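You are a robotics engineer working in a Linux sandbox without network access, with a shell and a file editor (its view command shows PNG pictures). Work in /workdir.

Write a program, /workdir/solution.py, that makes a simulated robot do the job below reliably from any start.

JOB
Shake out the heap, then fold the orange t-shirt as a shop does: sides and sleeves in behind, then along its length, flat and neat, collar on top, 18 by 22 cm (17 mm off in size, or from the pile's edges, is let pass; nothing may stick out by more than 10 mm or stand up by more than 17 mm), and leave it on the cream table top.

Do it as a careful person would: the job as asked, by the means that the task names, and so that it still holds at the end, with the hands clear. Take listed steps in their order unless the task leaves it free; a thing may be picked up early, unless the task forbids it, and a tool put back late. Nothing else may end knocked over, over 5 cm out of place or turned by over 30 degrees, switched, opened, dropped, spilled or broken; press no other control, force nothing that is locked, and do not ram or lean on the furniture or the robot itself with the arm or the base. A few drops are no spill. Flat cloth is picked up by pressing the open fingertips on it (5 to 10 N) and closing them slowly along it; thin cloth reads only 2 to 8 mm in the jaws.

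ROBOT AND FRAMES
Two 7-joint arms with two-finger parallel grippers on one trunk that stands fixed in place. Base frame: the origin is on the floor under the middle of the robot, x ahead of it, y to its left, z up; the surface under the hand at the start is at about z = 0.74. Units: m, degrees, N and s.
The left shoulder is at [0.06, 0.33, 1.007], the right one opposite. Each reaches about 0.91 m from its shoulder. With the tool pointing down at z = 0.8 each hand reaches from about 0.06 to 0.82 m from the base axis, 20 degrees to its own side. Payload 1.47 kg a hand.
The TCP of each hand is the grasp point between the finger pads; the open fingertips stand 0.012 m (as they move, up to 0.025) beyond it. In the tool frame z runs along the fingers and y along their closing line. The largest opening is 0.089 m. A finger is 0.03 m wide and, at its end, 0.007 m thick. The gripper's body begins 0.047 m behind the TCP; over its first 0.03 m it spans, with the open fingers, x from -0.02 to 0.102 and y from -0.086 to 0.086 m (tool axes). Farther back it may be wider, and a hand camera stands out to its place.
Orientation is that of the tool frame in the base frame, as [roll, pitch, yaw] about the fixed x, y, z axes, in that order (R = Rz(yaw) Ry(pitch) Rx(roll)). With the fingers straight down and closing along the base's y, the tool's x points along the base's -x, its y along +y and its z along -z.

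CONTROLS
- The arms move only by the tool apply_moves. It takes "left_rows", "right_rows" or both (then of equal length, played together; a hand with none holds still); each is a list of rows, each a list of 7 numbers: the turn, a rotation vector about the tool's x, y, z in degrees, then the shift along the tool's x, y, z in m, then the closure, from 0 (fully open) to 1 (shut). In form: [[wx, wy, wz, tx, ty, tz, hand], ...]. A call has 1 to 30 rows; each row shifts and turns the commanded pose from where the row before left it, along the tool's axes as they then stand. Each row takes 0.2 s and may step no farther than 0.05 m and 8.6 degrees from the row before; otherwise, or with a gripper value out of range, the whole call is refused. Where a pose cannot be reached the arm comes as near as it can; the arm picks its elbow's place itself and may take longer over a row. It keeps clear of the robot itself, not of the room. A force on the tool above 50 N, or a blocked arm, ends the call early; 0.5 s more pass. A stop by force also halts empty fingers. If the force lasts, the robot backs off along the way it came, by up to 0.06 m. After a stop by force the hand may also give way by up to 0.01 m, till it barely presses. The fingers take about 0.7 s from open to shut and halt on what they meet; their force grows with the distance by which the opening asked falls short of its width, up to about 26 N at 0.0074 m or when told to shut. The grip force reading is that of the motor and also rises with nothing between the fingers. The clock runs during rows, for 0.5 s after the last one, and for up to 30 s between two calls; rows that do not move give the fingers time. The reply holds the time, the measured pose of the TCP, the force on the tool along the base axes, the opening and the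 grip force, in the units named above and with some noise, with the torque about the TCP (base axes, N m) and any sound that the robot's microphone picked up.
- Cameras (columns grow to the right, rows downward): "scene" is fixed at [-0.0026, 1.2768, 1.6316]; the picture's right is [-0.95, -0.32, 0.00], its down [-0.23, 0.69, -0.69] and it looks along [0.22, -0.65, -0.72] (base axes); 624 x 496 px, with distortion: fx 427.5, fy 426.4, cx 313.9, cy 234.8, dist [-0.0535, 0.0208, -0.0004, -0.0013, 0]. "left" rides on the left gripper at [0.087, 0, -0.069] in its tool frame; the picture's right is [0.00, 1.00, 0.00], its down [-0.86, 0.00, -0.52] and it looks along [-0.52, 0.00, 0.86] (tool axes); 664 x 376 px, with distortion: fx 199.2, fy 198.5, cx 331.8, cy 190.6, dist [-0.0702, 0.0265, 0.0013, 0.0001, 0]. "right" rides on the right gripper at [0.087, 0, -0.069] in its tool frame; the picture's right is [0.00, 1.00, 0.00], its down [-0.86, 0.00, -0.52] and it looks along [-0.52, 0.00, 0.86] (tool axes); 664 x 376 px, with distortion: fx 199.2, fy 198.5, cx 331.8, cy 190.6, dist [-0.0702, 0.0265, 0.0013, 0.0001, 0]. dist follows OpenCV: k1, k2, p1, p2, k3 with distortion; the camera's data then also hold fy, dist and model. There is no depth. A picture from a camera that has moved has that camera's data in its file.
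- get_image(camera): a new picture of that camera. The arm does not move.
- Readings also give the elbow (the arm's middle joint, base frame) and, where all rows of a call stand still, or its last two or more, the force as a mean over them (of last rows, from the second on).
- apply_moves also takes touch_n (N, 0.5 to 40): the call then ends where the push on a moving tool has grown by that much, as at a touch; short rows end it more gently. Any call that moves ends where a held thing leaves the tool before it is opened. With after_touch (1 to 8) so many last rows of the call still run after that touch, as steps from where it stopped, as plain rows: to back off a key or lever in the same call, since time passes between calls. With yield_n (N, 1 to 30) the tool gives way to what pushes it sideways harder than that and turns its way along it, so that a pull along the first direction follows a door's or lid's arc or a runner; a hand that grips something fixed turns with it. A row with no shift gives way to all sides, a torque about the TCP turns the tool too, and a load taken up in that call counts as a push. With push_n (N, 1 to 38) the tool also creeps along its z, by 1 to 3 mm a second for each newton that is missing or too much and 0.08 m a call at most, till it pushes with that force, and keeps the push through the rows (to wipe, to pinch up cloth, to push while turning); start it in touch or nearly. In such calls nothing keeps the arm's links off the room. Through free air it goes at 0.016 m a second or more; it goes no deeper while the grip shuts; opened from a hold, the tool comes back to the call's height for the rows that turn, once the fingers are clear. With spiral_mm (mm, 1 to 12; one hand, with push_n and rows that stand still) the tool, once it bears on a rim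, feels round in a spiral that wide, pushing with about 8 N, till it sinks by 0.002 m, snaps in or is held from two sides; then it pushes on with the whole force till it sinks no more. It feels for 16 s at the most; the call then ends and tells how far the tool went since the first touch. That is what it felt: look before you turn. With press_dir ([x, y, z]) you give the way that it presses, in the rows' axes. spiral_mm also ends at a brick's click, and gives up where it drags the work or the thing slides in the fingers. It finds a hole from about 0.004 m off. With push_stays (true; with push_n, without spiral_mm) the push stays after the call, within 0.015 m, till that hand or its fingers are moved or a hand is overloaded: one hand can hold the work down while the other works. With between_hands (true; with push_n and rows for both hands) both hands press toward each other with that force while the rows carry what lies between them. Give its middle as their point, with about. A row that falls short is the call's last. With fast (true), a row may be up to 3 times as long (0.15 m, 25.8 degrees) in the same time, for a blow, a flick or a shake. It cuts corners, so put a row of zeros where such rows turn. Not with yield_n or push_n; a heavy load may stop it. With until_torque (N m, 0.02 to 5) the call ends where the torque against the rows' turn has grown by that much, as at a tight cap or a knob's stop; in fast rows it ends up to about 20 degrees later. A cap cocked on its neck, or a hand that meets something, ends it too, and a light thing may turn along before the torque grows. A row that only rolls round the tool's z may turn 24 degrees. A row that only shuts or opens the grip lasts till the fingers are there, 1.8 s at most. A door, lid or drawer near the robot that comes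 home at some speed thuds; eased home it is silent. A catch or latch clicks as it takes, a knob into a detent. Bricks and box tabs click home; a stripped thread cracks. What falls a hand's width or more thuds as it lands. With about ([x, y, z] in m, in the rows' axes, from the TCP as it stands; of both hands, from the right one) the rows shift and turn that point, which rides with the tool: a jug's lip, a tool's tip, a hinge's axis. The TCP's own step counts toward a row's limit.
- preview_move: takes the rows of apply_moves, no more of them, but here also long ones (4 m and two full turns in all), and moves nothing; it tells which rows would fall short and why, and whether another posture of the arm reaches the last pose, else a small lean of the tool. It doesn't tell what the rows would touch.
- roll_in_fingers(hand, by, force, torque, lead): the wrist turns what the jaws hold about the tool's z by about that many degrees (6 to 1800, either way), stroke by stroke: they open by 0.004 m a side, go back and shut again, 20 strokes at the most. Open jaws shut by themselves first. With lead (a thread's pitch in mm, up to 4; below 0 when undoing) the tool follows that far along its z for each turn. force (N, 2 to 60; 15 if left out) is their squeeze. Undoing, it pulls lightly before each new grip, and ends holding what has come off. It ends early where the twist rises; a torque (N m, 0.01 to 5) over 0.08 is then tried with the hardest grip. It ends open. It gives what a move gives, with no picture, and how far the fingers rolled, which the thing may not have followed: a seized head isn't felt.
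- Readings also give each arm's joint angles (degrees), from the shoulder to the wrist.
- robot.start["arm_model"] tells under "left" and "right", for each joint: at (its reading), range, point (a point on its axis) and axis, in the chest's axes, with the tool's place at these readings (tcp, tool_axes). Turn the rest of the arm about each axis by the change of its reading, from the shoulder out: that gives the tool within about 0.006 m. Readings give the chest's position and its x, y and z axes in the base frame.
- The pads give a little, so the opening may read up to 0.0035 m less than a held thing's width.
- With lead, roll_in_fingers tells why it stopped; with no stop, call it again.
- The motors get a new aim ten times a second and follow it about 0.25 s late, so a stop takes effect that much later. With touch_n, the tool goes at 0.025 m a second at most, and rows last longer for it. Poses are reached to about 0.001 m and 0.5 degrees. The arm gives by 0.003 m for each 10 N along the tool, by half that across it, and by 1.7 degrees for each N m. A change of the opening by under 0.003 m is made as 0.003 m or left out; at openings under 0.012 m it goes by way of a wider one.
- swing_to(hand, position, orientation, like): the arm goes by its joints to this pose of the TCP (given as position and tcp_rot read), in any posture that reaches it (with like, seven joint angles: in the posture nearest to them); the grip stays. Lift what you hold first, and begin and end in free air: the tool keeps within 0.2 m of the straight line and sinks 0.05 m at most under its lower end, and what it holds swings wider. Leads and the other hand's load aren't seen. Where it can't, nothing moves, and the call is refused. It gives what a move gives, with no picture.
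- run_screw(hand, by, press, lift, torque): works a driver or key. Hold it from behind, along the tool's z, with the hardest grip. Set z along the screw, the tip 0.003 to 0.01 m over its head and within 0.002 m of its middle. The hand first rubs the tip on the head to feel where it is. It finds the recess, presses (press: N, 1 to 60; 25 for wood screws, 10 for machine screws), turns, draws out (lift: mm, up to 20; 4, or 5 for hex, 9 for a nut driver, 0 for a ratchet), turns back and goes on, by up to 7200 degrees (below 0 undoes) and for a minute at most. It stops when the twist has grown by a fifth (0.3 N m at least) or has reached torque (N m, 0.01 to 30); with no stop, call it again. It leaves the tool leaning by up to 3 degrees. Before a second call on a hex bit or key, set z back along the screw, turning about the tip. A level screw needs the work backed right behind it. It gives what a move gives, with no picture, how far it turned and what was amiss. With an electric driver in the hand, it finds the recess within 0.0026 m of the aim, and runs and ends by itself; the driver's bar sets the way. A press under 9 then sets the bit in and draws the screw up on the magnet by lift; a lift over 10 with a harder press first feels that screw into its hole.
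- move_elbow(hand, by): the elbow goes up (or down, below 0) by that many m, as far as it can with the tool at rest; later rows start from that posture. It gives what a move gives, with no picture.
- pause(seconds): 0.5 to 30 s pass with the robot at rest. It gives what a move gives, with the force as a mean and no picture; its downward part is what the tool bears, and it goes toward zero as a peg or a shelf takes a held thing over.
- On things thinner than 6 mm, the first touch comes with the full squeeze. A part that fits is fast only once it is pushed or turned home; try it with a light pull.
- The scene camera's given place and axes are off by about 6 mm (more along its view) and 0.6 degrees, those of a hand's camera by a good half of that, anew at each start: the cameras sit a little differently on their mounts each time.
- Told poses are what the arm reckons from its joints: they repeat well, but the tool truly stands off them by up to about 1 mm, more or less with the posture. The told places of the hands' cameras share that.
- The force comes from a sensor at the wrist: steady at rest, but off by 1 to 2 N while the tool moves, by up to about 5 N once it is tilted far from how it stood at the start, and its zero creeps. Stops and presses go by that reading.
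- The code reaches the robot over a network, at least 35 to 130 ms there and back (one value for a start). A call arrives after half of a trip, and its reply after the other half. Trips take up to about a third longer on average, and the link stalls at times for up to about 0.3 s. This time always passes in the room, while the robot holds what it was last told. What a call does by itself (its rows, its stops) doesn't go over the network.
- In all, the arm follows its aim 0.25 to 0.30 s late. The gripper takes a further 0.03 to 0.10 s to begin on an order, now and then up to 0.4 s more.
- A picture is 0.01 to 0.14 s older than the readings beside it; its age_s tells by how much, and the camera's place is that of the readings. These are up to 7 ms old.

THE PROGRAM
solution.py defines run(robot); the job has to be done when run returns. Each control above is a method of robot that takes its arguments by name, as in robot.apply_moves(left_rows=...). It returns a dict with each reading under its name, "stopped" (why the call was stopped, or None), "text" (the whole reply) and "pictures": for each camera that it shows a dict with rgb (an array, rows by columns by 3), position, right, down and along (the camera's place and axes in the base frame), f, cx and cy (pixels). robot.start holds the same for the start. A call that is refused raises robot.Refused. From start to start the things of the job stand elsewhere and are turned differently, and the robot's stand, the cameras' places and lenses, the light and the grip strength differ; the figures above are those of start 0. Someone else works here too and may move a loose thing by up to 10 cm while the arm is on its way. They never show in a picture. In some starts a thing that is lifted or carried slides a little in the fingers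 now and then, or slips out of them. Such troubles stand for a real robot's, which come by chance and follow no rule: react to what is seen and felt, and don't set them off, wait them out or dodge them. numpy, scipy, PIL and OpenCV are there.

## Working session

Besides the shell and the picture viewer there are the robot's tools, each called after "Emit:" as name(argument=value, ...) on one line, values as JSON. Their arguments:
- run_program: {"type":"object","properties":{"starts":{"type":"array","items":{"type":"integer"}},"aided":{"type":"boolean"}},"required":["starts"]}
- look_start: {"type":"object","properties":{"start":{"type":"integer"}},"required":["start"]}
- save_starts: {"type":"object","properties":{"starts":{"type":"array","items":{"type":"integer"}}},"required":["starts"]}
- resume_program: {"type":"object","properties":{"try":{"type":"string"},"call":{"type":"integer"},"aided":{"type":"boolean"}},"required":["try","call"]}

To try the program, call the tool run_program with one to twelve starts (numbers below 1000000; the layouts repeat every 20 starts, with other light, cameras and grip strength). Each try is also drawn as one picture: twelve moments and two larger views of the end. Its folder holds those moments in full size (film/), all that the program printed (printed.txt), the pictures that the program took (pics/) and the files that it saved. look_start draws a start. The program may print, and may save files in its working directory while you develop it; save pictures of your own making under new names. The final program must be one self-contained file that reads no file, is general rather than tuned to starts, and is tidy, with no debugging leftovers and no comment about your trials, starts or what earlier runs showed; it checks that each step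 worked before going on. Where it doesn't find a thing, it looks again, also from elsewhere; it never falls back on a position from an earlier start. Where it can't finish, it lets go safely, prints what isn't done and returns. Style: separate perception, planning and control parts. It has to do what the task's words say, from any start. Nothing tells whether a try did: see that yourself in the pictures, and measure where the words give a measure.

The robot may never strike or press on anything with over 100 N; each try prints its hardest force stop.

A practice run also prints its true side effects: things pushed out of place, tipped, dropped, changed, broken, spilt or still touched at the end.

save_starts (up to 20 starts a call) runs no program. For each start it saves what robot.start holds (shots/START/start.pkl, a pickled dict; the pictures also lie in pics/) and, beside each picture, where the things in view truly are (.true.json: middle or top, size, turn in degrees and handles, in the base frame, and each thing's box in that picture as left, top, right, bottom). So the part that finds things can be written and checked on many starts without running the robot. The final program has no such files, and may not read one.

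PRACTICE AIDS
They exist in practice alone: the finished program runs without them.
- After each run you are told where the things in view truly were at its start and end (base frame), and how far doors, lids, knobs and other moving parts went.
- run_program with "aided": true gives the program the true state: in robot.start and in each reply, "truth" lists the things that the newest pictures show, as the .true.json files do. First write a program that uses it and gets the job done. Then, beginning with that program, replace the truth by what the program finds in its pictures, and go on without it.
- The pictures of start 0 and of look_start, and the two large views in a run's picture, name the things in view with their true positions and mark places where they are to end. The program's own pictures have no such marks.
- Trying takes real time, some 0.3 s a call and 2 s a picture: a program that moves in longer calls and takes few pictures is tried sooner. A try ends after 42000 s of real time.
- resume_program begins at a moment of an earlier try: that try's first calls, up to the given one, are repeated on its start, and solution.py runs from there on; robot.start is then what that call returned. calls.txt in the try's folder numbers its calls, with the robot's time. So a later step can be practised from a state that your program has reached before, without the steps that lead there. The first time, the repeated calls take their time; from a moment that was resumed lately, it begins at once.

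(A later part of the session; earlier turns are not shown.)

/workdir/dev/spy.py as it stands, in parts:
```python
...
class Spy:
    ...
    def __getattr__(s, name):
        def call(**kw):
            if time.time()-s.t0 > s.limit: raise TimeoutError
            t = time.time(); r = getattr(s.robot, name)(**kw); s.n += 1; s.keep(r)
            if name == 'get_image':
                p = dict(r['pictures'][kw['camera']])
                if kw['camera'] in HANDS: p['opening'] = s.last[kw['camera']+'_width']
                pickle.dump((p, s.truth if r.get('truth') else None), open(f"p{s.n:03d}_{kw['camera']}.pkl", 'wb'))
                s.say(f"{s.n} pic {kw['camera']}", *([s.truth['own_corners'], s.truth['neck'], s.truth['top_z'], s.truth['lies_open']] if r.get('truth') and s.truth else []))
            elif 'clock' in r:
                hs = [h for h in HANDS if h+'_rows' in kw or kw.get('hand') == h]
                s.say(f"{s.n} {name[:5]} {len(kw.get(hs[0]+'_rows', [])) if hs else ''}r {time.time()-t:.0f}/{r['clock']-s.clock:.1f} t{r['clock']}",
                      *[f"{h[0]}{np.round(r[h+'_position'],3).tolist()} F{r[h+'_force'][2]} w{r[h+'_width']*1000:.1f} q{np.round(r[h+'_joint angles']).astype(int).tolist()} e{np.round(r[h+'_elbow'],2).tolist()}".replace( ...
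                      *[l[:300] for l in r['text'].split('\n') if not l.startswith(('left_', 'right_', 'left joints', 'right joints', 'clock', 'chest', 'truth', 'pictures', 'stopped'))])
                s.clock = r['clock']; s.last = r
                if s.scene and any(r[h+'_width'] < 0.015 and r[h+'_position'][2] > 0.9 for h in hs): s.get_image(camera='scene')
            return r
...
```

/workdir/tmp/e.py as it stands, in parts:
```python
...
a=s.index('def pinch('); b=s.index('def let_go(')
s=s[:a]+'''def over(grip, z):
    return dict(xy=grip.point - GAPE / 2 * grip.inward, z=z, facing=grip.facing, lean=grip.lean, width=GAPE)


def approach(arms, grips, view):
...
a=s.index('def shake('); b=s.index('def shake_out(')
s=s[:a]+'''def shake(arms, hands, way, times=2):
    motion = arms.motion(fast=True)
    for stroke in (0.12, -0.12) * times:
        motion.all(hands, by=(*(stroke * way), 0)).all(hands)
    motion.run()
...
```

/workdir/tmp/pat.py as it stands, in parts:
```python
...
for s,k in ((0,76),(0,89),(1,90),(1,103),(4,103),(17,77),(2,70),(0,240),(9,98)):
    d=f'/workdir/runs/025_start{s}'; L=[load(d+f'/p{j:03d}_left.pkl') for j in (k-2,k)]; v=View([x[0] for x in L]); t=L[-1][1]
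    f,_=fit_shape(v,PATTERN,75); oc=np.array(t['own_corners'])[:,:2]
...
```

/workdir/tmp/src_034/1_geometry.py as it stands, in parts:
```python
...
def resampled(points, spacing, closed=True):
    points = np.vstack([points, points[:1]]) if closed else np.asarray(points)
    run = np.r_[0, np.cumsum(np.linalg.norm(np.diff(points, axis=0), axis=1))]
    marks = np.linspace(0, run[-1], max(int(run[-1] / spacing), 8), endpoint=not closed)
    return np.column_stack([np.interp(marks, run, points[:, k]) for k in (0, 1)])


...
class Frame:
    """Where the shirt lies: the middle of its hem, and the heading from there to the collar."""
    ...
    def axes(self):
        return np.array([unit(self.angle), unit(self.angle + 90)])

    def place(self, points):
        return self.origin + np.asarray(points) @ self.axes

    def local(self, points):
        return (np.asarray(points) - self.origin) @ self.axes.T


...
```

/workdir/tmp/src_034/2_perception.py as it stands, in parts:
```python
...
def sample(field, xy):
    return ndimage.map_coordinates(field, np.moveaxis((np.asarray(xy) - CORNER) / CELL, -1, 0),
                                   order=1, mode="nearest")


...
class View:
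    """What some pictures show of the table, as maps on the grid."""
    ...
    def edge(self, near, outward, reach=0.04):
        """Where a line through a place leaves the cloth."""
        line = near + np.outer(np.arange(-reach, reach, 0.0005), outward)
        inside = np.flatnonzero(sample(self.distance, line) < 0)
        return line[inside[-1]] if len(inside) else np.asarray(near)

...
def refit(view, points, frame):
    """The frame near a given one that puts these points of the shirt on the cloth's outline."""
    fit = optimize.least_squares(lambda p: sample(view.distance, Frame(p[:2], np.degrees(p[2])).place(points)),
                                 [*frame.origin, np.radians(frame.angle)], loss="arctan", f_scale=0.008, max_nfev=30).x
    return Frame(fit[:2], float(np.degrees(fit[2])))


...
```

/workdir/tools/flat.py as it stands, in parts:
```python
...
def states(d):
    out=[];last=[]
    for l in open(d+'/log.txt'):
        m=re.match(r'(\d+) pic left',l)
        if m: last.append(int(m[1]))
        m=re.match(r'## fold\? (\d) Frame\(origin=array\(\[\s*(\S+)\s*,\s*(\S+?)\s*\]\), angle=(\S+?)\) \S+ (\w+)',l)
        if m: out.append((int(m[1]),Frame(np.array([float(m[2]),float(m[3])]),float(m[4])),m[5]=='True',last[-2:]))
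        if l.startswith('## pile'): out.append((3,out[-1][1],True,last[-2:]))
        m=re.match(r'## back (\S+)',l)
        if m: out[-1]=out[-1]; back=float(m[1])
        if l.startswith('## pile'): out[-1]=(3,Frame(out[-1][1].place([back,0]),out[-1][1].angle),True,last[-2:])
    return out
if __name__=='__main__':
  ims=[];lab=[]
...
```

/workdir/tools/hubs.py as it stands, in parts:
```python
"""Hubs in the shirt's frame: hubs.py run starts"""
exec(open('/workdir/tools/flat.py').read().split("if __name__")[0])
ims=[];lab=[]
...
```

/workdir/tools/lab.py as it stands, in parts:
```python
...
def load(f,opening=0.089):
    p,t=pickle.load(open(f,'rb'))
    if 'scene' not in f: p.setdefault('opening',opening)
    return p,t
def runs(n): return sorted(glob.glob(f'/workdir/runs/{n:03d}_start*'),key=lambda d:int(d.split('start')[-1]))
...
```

View /workdir/tmp/a.png

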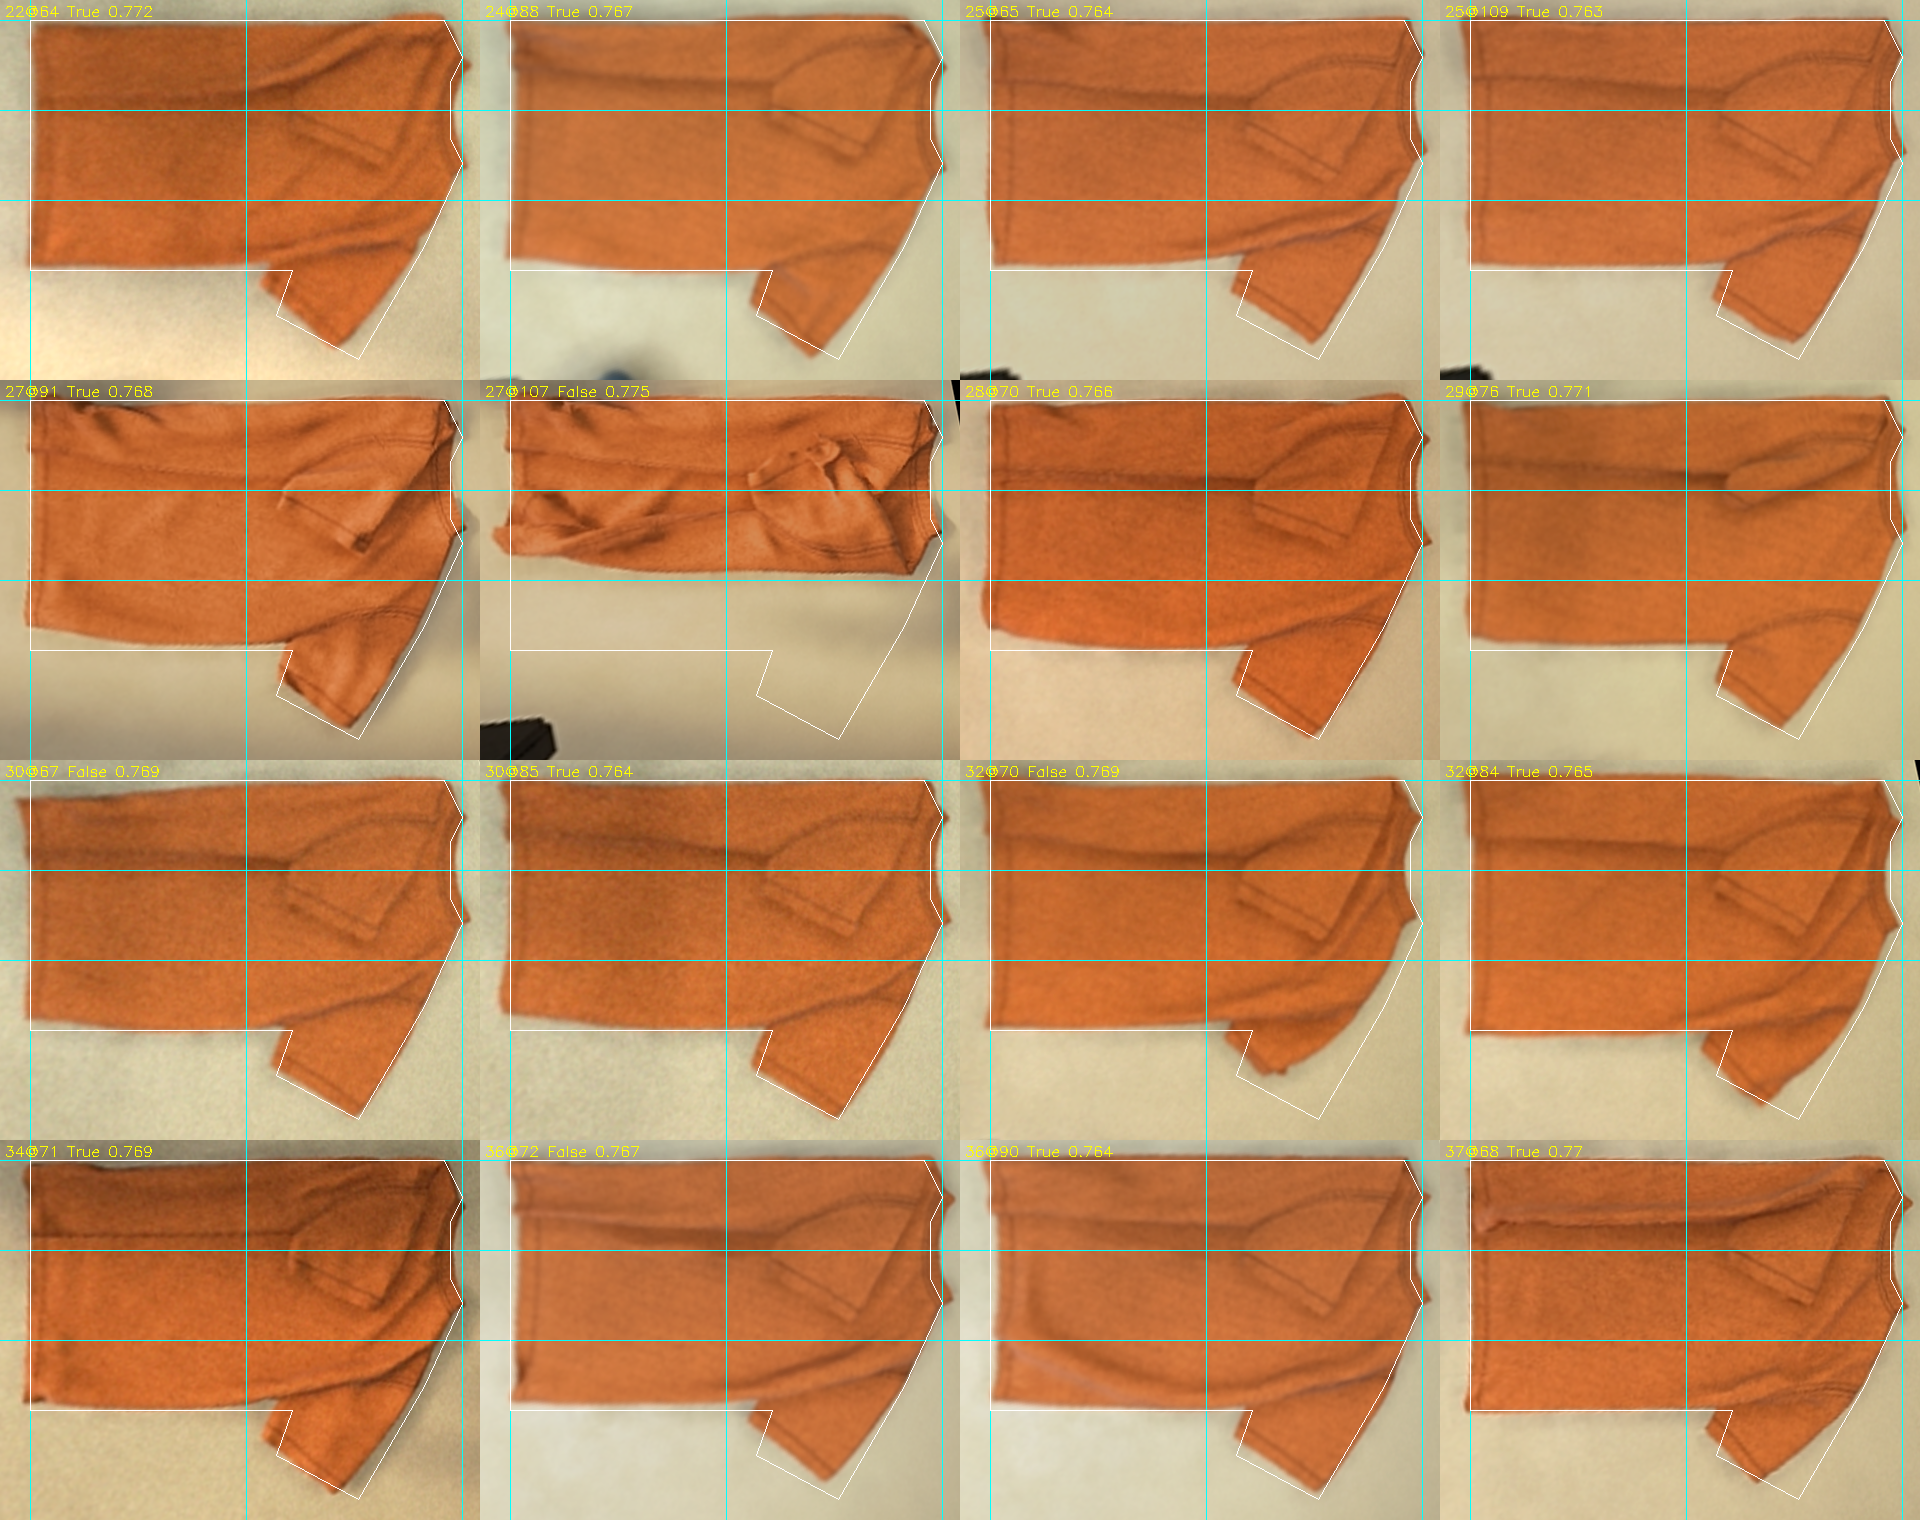

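```bash
cd /workdir; cat > tmp/t20.py <<'E'
exec(open('/workdir/tools/flat.py').read().split("if __name__")[0])
for d in runs(int(sys.argv[1])):
    no=d.split('start')[-1]
    for k,f,ok,ks in states(d)[:6]:
        L=[load(d+f'/p{j:03d}_left.pkl') for j in ks]; t=L[-1][1]
        if not t: continue
        v=View([x[0] for x in L],(0,0.004,0.005,0.018)[k])
        def s(q): return '(%4.0f %4.0f %2.0f)'%(*(1000*f.local(q[:2])),1000*(q[2]-.74))
        C=t['own_corners']; hem=sorted(C[:2],key=lambda q:f.local(q[:2])[1]); 
        along,inward=f.axes
        e=[1000*f.local(v.edge(f.place([x,-0.15 if k==1 else -0.09]),-inward))[1] for x in (0.014,0.05,0.1,0.2,0.3,0.38)]
        n=[1000*f.local(v.edge(f.place([x,0.09]),inward))[1] for x in (0.014,0.05,0.1,0.2,0.3,0.38)]
        print(no,k,int(ok),ks[0],'hem',*map(s,hem),'slv',*map(s,C[2:]),'far',np.int32(e),'near',np.int32(n),t['top_z'])
E
python3 tmp/t20.py 34
```

```text
22 1 1 64 hem (  -5 -132  2) (  10   31  8) slv ( 357  -47 12) ( 312 -230  1) far [-155 -155 -158 -154 -189 -147] near [86 85 83 84 85 95] 0.772
22 2 1 80 hem (  -0  -53 19) (  13   36  8) slv ( 342  -37 15) ( 306   25 12) far [-79 -89 -92 -92 -90 -93] near [90 90 88 93 91 97] 0.774
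22 2 1 89 hem (   2  -52 17) (  11   35  9) slv ( 342  -36 15) ( 305   26 12) far [-79 -89 -95 -93 -90 -92] near [89 91 90 94 91 97] 0.773
22 3 1 108 hem (  10  -59 12) (  17   34  8) slv (  64  -12  8) ( 154  -48 16) far [-84 -95 -97 -91 -90 -90] near [ 83  97 100  98  89  89] 0.788
24 1 1 88 hem (   1 -138  2) (   7   40 19) slv ( 355  -39 13) ( 311 -233  2) far [-149 -151 -157 -160 -189 -149] near [87 85 85 86 93 91] 0.767
24 2 1 102 hem (   1  -42 15) (   8   38 19) slv ( 353  -46 11) ( 307   36 14) far [-84 -87 -90 -88 -85 -87] near [87 85 87 88 88 86] 0.773
24 2 1 115 hem (   1  -43 15) (   6   37 19) slv ( 354  -46 11) ( 308   35 14) far [-90 -90 -88 -88 -85 -88] near [85 85 87 90 88 85] 0.766
24 3 1 134 hem ( -16  -44 14) ( -13   24  8) slv (  36  -38 21) (  86  -40 14) far [-90 -88 -82 -89 -90 -89] near [87 89 91 90 90 90] 0.776
25 1 1 65 hem (   4 -151  2) (   6   23  7) slv ( 349  -66 13) ( 335 -230  3) far [-157 -157 -156 -152 -189 -154] near [88 86 86 83 85 88] 0.764
25 2 1 79 hem (   2  -47 10) (   4   28  7) slv ( 344  -66 12) ( 332   25 20) far [-88 -89 -90 -88 -88 -87] near [92 89 90 87 87 89] 0.782
25 2 0 92 hem (  -2  -48 -5) (   4   29 -8) slv ( 342  -66 12) ( 330   26 20) far [-85 -90 -90 -89 -88 -86] near [88 90 89 88 87 89] 0.782
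25 1 1 109 hem (   2 -148  2) (   4   25  8) slv ( 344  -63 12) ( 336 -230  1) far [-156 -158 -158 -157 -189 -159] near [89 89 85 83 85 87] 0.763
25 2 1 127 hem (   3  -44 12) (   4   28  8) slv ( 341  -63 10) ( 334   32 21) far [-86 -92 -91 -88 -86 -83] near [91 91 89 88 86 84] 0.78
25 2 0 140 hem (   1  -46 -4) (   7   30 -15) slv ( 341  -62 10) ( 332   31 21) far [-81 -89 -90 -89 -86 -83] near [89 91 87 86 87 86] 0.78
27 1 1 91 hem (   4 -119  2) (   6   38 18) slv ( 332  -55  8) ( 323 -225  3) far [-141 -146 -156 -157 -189 -156] near [89 87 81 82 87 90] 0.768
27 2 0 107 hem (   4  -67 16) (   4   37 18) slv ( 327  -54  7) ( 318   35 19) far [-70 -71 -81 -87 -88 -88] near [90 88 84 86 87 86] 0.775
27 1 0 107 hem (   4  -64 16) (   4   39 18) slv ( 327  -52  7) ( 318   38 19) far [-150 -149 -149 -149 -150 -149] near [92 91 87 90 91 89] 0.775
27 1 1 121 hem (  12 -123  2) (   0   38 14) slv ( 311  -50  9) ( 333 -232  2) far [-146 -150 -158 -166 -189 -168] near [90 91 94 91 87 84] 0.759
27 2 1 135 hem (  17  -61 14) (   4   31 14) slv ( 316  -49  8) ( 337   31 12) far [-68 -77 -83 -89 -91 -89] near [80 85 89 88 88 87] 0.775
27 2 0 148 hem (  10  -61  6) (   0   34 -6) slv ( 313  -48  8) ( 336   32 12) far [-67 -76 -85 -88 -90 -89] near [81 85 88 89 89 87] 0.768
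28 1 1 70 hem (   6 -119  2) (   5   18 14) slv ( 348  -42 12) ( 329 -235  1) far [-142 -150 -157 -158 -189 -166] near [85 86 86 90 87 93] 0.766
28 2 1 84 hem (   7  -80 14) (   6   18 13) slv ( 345  -41 10) ( 325   35 16) far [-81 -83 -92 -93 -92 -94] near [86 88 90 91 89 96] 0.774
28 2 1 97 hem (   7  -84 12) (   4   21 13) slv ( 346  -41 10) ( 326   36 15) far [-85 -89 -93 -92 -92 -94] near [90 90 90 93 90 95] 0.77
28 3 1 118 hem (  19 -104 11) (  -2    4  9) slv (  94    6 10) (  60  -49  5) far [ -92 -108 -101  -82  -89  -89] near [ 90  98 105  90  89  90] 0.776
29 1 1 76 hem (   6 -138  2) (   7   24 15) slv ( 301   39  7) ( 313 -219  1) far [-151 -156 -157 -156 -189 -157] near [83 78 81 84 85 88] 0.771
29 2 1 92 hem (   2  -39 19) (   8   37 15) slv ( 300   44  7) ( 308   12 20) far [-88 -91 -93 -91 -89 -92] near [96 90 91 90 91 91] 0.775
29 2 1 101 hem (   2  -40 18) (   6   36 14) slv ( 300   43  7) ( 309   10 20) far [-89 -92 -91 -90 -91 -92] near [96 91 92 91 91 91] 0.775
29 3 1 120 hem (   9  -37 14) (  13   36 11) slv ( 137   46 21) (  99    7 19) far [-85 -88 -89 -92 -89 -89] near [91 97 94 89 90 89] 0.778
30 1 0 67 hem (   4 -129  2) (   1   18 16) slv ( 346  -59 15) ( 333 -234  1) far [-149 -152 -159 -158 -189 -161] near [72 72 76 84 87 90] 0.769
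30 1 1 85 hem (   1 -126  2) (  -1   38 15) slv ( 345  -54 16) ( 333 -235  3) far [-144 -149 -155 -157 -189 -165] near [90 89 85 85 87 88] 0.764
30 2 1 101 hem (   3  -80  9) (   0   37 15) slv ( 341  -52 16) ( 328   39 16) far [-89 -90 -92 -90 -91 -91] near [90 90 89 91 91 89] 0.772
30 2 1 110 hem (   6  -85 13) (   1   39 14) slv ( 343  -51 16) ( 330   39 16) far [-96 -91 -91 -90 -91 -93] near [93 92 90 91 90 89] 0.769
30 3 1 131 hem (  10  -73  9) (  18   44 13) slv ( 104  -32 15) (  55  -13  5) far [-84 -89 -93 -79 -89 -90] near [89 92 88 79 90 90] 0.782
32 1 0 70 hem (   5 -138  2) (   4   45  7) slv ( 342  -59 10) ( 293 -186  1) far [-157 -157 -158 -154 -189 -129] near [94 89 85 85 87 91] 0.769
32 1 1 84 hem (   4 -145  2) (   6   41  8) slv ( 340  -57  9) ( 301 -221  1) far [-163 -166 -166 -163 -189 -153] near [95 95 95 94 90 87] 0.765
32 2 1 98 hem (   8  -36 11) (   5   31  8) slv ( 339  -58  6) ( 302   30 13) far [-91 -89 -87 -90 -87 -90] near [86 87 89 91 89 86] 0.77
32 2 1 109 hem (   7  -37 11) (   4   33  8) slv ( 342  -58  6) ( 303   29 13) far [-90 -88 -89 -91 -86 -88] near [87 89 88 90 88 86] 0.77
32 3 1 130 hem (  15  -31 10) (  13   36  8) slv ( 102  -49 23) ( 116  -23 17) far [-90 -84 -83 -90 -90 -90] near [87 87 88 91 89 89] 0.779
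33 1 0 87 hem (   4 -140 18) ( 130  -25 16) slv ( 283  125 17) ( 339 -235  4) far [-146 -152 -157 -162 -189 -170] near [ 89  90  55  61 129 117] 0.784
33 1 0 118 hem (   4 -134  2) (   5   23  7) slv ( 347  -64 18) ( 283 -178  1) far [-157 -156 -157 -153 -189 -138] near [83 82 86 89 80 90] 0.772
33 1 0 132 hem (   4 -141  2) (   7   25  7) slv ( 344  -60 20) ( 276 -181  1) far [-162 -162 -160 -157 -189 -136] near [90 91 89 87 86 86] 0.769
33 1 0 165 hem (   5 -126  2) (   5   58  8) slv ( 329  -77 32) ( 296 -116  1) far [-162 -161 -159 -155 -161 -114] near [90 89 89 90 82 73] 0.777
34 1 1 71 hem (  -1 -141  2) (   7   12 14) slv ( 354  -54 10) ( 314 -233  1) far [-151 -156 -160 -157 -189 -153] near [84 86 80 86 91 92] 0.769
34 2 1 87 hem (   4  -33 16) (   7   15 13) slv ( 351  -56  6) ( 311   30 14) far [-81 -84 -88 -88 -89 -92] near [87 88 85 88 92 90] 0.769
34 2 1 96 hem (   3  -35 16) (   6   15 13) slv ( 352  -56  6) ( 312   30 14) far [-82 -86 -90 -89 -89 -92] near [88 90 85 88 91 90] 0.769
34 3 1 115 hem (  14  -37 13) (  15   12  8) slv (  76  -42 25) ( 104  -42 16) far [-67 -88 -91 -86 -90 -90] near [61 92 92 96 89 89] 0.785
36 1 0 72 hem (  -1 -134  2) (   5   41  6) slv ( 341  -68 14) ( 319 -227  2) far [-155 -156 -156 -155 -189 -148] near [83 82 82 85 88 87] 0.767
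36 1 1 90 hem (   0 -144  2) (  -1   44  7) slv ( 336  -62 12) ( 330 -235  6) far [-154 -158 -159 -161 -189 -164] near [89 89 90 89 89 87] 0.764
36 2 1 106 hem (   6  -39 17) (   1   43  7) slv ( 337  -62  8) ( 323   34 19) far [-88 -89 -91 -89 -88 -91] near [86 89 90 91 90 87] 0.78
36 2 1 117 hem (   9  -37 15) (  -1   43  7) slv ( 338  -62  9) ( 322   34 19) far [-89 -87 -91 -90 -88 -91] near [88 90 91 92 89 88] 0.781
36 3 1 136 hem (   5  -42 17) (  -9   32  7) slv (  93  -53 24) (  65  -38 13) far [-92 -90 -92 -83 -90 -90] near [83 85 89 90 90 90] 0.779
37 1 1 68 hem (  -1 -137  2) (  13   23  6) slv ( 342  -44  5) ( 287 -200  1) far [-162 -162 -160 -158 -189 -152] near [90 91 90 88 87 91] 0.77
37 2 1 82 hem (   2  -48 11) (  13   24  6) slv ( 340  -42  5) ( 287    1 22) far [-90 -90 -92 -93 -88 -94] near [90 91 91 90 91 91] 0.774
37 2 1 95 hem (   0  -50 11) (  12   24  6) slv ( 342  -42  6) ( 288   -0 22) far [-92 -90 -91 -93 -88 -93] near [90 92 92 90 91 92] 0.774
37 3 1 114 hem (  -3  -41 15) (   7   35  6) slv ( 127    8 17) (  94  -11  7) far [-77 -79 -81 -61 -90 -90] near [100 111 113 104  89  89] 0.779
```

```bash
cd /workdir; cat > tmp/t21.py <<'E'
exec(open('/workdir/tools/flat.py').read().split("if __name__")[0])
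def NOTE(*a): pass
P=dict(short=0.007)
for d in runs(int(sys.argv[1])):
    no=d.split('start')[-1]; T=open(d+'/log.txt').read()
    if '## hem' not in T: continue
    S=states(d); k,f,ok,ks=S[-2]; drawn=S[-1][1]
    L=[load(d+f'/p{j:03d}_left.pkl') for j in ks]; v=View([x[0] for x in L],0.005); t0=L[-1][1]
    mid=re.findall(r'^(\d+) pic (left|right)',T.split('## hem')[0],re.M)[-2:]
    M=[load(d+f'/p{int(j):03d}_{c}.pkl') for j,c in mid]; t1=M[-1][1]
    hem=[np.median([f.local(v.edge(f.place([0, side * u]), -f.axes[0]))[0] for u in np.linspace(0.02, 0.08, 7)]) for side in (1,-1)]
    shift=np.mean([drawn.local(b[:2])-f.local(a[:2]) for a,b in zip(t0['own_corners'][:2],t1['own_corners'][:2])],0)
    out=[]
    for h in (0.006,0.01):
        m=View([x[0] for x in M],h)
        pts=resampled(np.array([(0.09,-0.09),(0,-0.09),(0,0.09),(0.09,0.09)]),0.004,closed=False)
        start=Frame(m.edge(drawn.origin,-drawn.axes[0],0.06),drawn.angle)
        pts=pts[sample(1.0*m.seen,start.place(pts))>0.99]
        g=refit(m,pts,start); out.append((np.round(1000*(drawn.local(g.origin)-shift-[np.mean(hem),0]),1).tolist(),round(g.angle-drawn.angle,1),len(pts)))
    print(no,'hem',np.round(1000*np.array(hem),1),'true shift',np.round(1000*shift,1),'model err',out)
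E
python3 tmp/t21.py 34
```

```text
22 hem [ 3. -2.] true shift [3.5 0. ] model err [([1.4, 5.1], -4.7, 90), ([3.9, 5.0], -4.8, 90)]
24 hem [ 3.5 -6.5] true shift [-4.8 -0.6] model err [([-0.0, 1.2], -2.3, 90), ([3.0, 0.7], -1.8, 90)]
28 hem [-3. -2.] true shift [ 13.6 -11.4] model err [([0.4, 1.4], 0.9, 90), ([3.1, 0.5], 1.3, 90)]
29 hem [-0.5 -6.5] true shift [ 8.2 -0.8] model err [([0.9, 6.0], -2.7, 90), ([3.3, 6.0], -2.7, 90)]
30 hem [-3.5 -4. ] true shift [ 9.1 -3.2] model err [([4.9, 0.5], 0.3, 90), ([7.6, -0.4], 0.6, 90)]
32 hem [-1.5  4.5] true shift [5.6 2.9] model err [([0.3, -3.8], 2.5, 90), ([3.0, -4.3], 2.6, 90)]
34 hem [ 0.5 -6.5] true shift [11.2 -3.2] model err [([-2.3, 4.1], -2.9, 90), ([0.4, 3.7], -2.8, 90)]
36 hem [-3.5  4. ] true shift [ 2.  -2.4] model err [([-0.2, -2.3], 3.5, 90), ([2.7, -3.4], 3.4, 90)]
37 hem [-2. -6.] true shift [-5.9 12.2] model err [([-1.4, 4.2], -3.1, 90), ([1.7, 3.8], -3.1, 90)]
```

```bash
cd /workdir; cat > tmp/t22.py <<'E'
exec(open('/workdir/tmp/t21.py').read().split("for d in runs")[0])
def offset(view, frame, line, outward, reach=0.04):
    places = frame.place(resampled(np.array(line), 0.01, closed=False)); way=np.array(outward)@frame.axes
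    edges = np.array([view.edge(place, way, reach) for place in places])
    seen = sample(1.0 * view.seen, edges + 0.006 * way) > 0.99
    return (float(np.median((edges - places)[seen] @ way)) if seen.sum() > 2 else 0.0), seen.sum()
for d in runs(int(sys.argv[1])):
    no=d.split('start')[-1]; T=open(d+'/log.txt').read()
    if '## hem' not in T: continue
    S=states(d); k,f,ok,ks=S[-2]; drawn=S[-1][1]
    L=[load(d+f'/p{j:03d}_left.pkl') for j in ks]; v=View([x[0] for x in L],0.005); t0=L[-1][1]
    mid=re.findall(r'^(\d+) pic (left|right)',T.split('## hem')[0],re.M)[-2:]
    M=[load(d+f'/p{int(j):03d}_{c}.pkl') for j,c in mid]; t1=M[-1][1]
    shift=np.mean([drawn.local(b[:2])-f.local(a[:2]) for a,b in zip(t0['own_corners'][:2],t1['own_corners'][:2])],0)
    def meas(view,fr):
        r=[offset(view,fr,[(0,0.02*s),(0,0.08*s)],(-1,0)) for s in (1,-1)]+[offset(view,fr,[(0.03,0.09*s),(0.12,0.09*s)],(0,s)) for s in (1,-1)]
        return np.array([-r[0][0],-r[1][0],(r[2][0]-r[3][0])/2,r[2][0]+r[3][0]]),[int(x[1]) for x in r]
    a,_=meas(v,f); b,n=meas(View([x[0] for x in M],0.006),drawn)
    print(no,'before',np.round(1000*a,1),'true shift',np.round(1000*shift,1),'err',np.round(1000*(b-a-[shift[0],shift[0],shift[1],0]),1),n)
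E
python3 tmp/t22.py 34
```

```text
22 before [ 3.  -2.5 -1.3  3.5] true shift [3.5 0. ] err [ 3.2 -2.5 -0.   4. ] [8, 8, 9, 9]
24 before [ 4.2 -6.3 -2.3 -3.5] true shift [-4.8 -0.6] err [-3.7 -0.5  2.3  3.5] [8, 8, 9, 9]
28 before [-2.8 -1.3 -1.   3. ] true shift [ 13.6 -11.4] err [-0.3  0.4  3.6  7.5] [8, 8, 9, 9]
29 before [-0.8 -6.8 -0.2  3.5] true shift [ 8.2 -0.8] err [0.3 0.3 2.3 1. ] [8, 8, 9, 9]
30 before [-3.5 -3.5 -0.2  2.5] true shift [ 9.1 -3.2] err [3.2 4.2 1.4 0.5] [8, 8, 9, 9]
32 before [-1.8  4.   0.  -4. ] true shift [5.6 2.9] err [-0.6  0.1 -1.4  2. ] [8, 8, 9, 9]
34 before [ 0.5 -7.3 -1.2 -6.5] true shift [11.2 -3.2] err [-4.7 -2.2  0.5  2.5] [8, 8, 9, 9]
36 before [-3.3  3.5  0.5  0. ] true shift [ 2.  -2.4] err [-2.  -1.  -0.8 15.5] [8, 8, 9, 9]
37 before [-2. -7.  0.  4.] true shift [-5.9 12.2] err [-1.3 -2.6 -0.2 -6. ] [8, 8, 9, 9]
```

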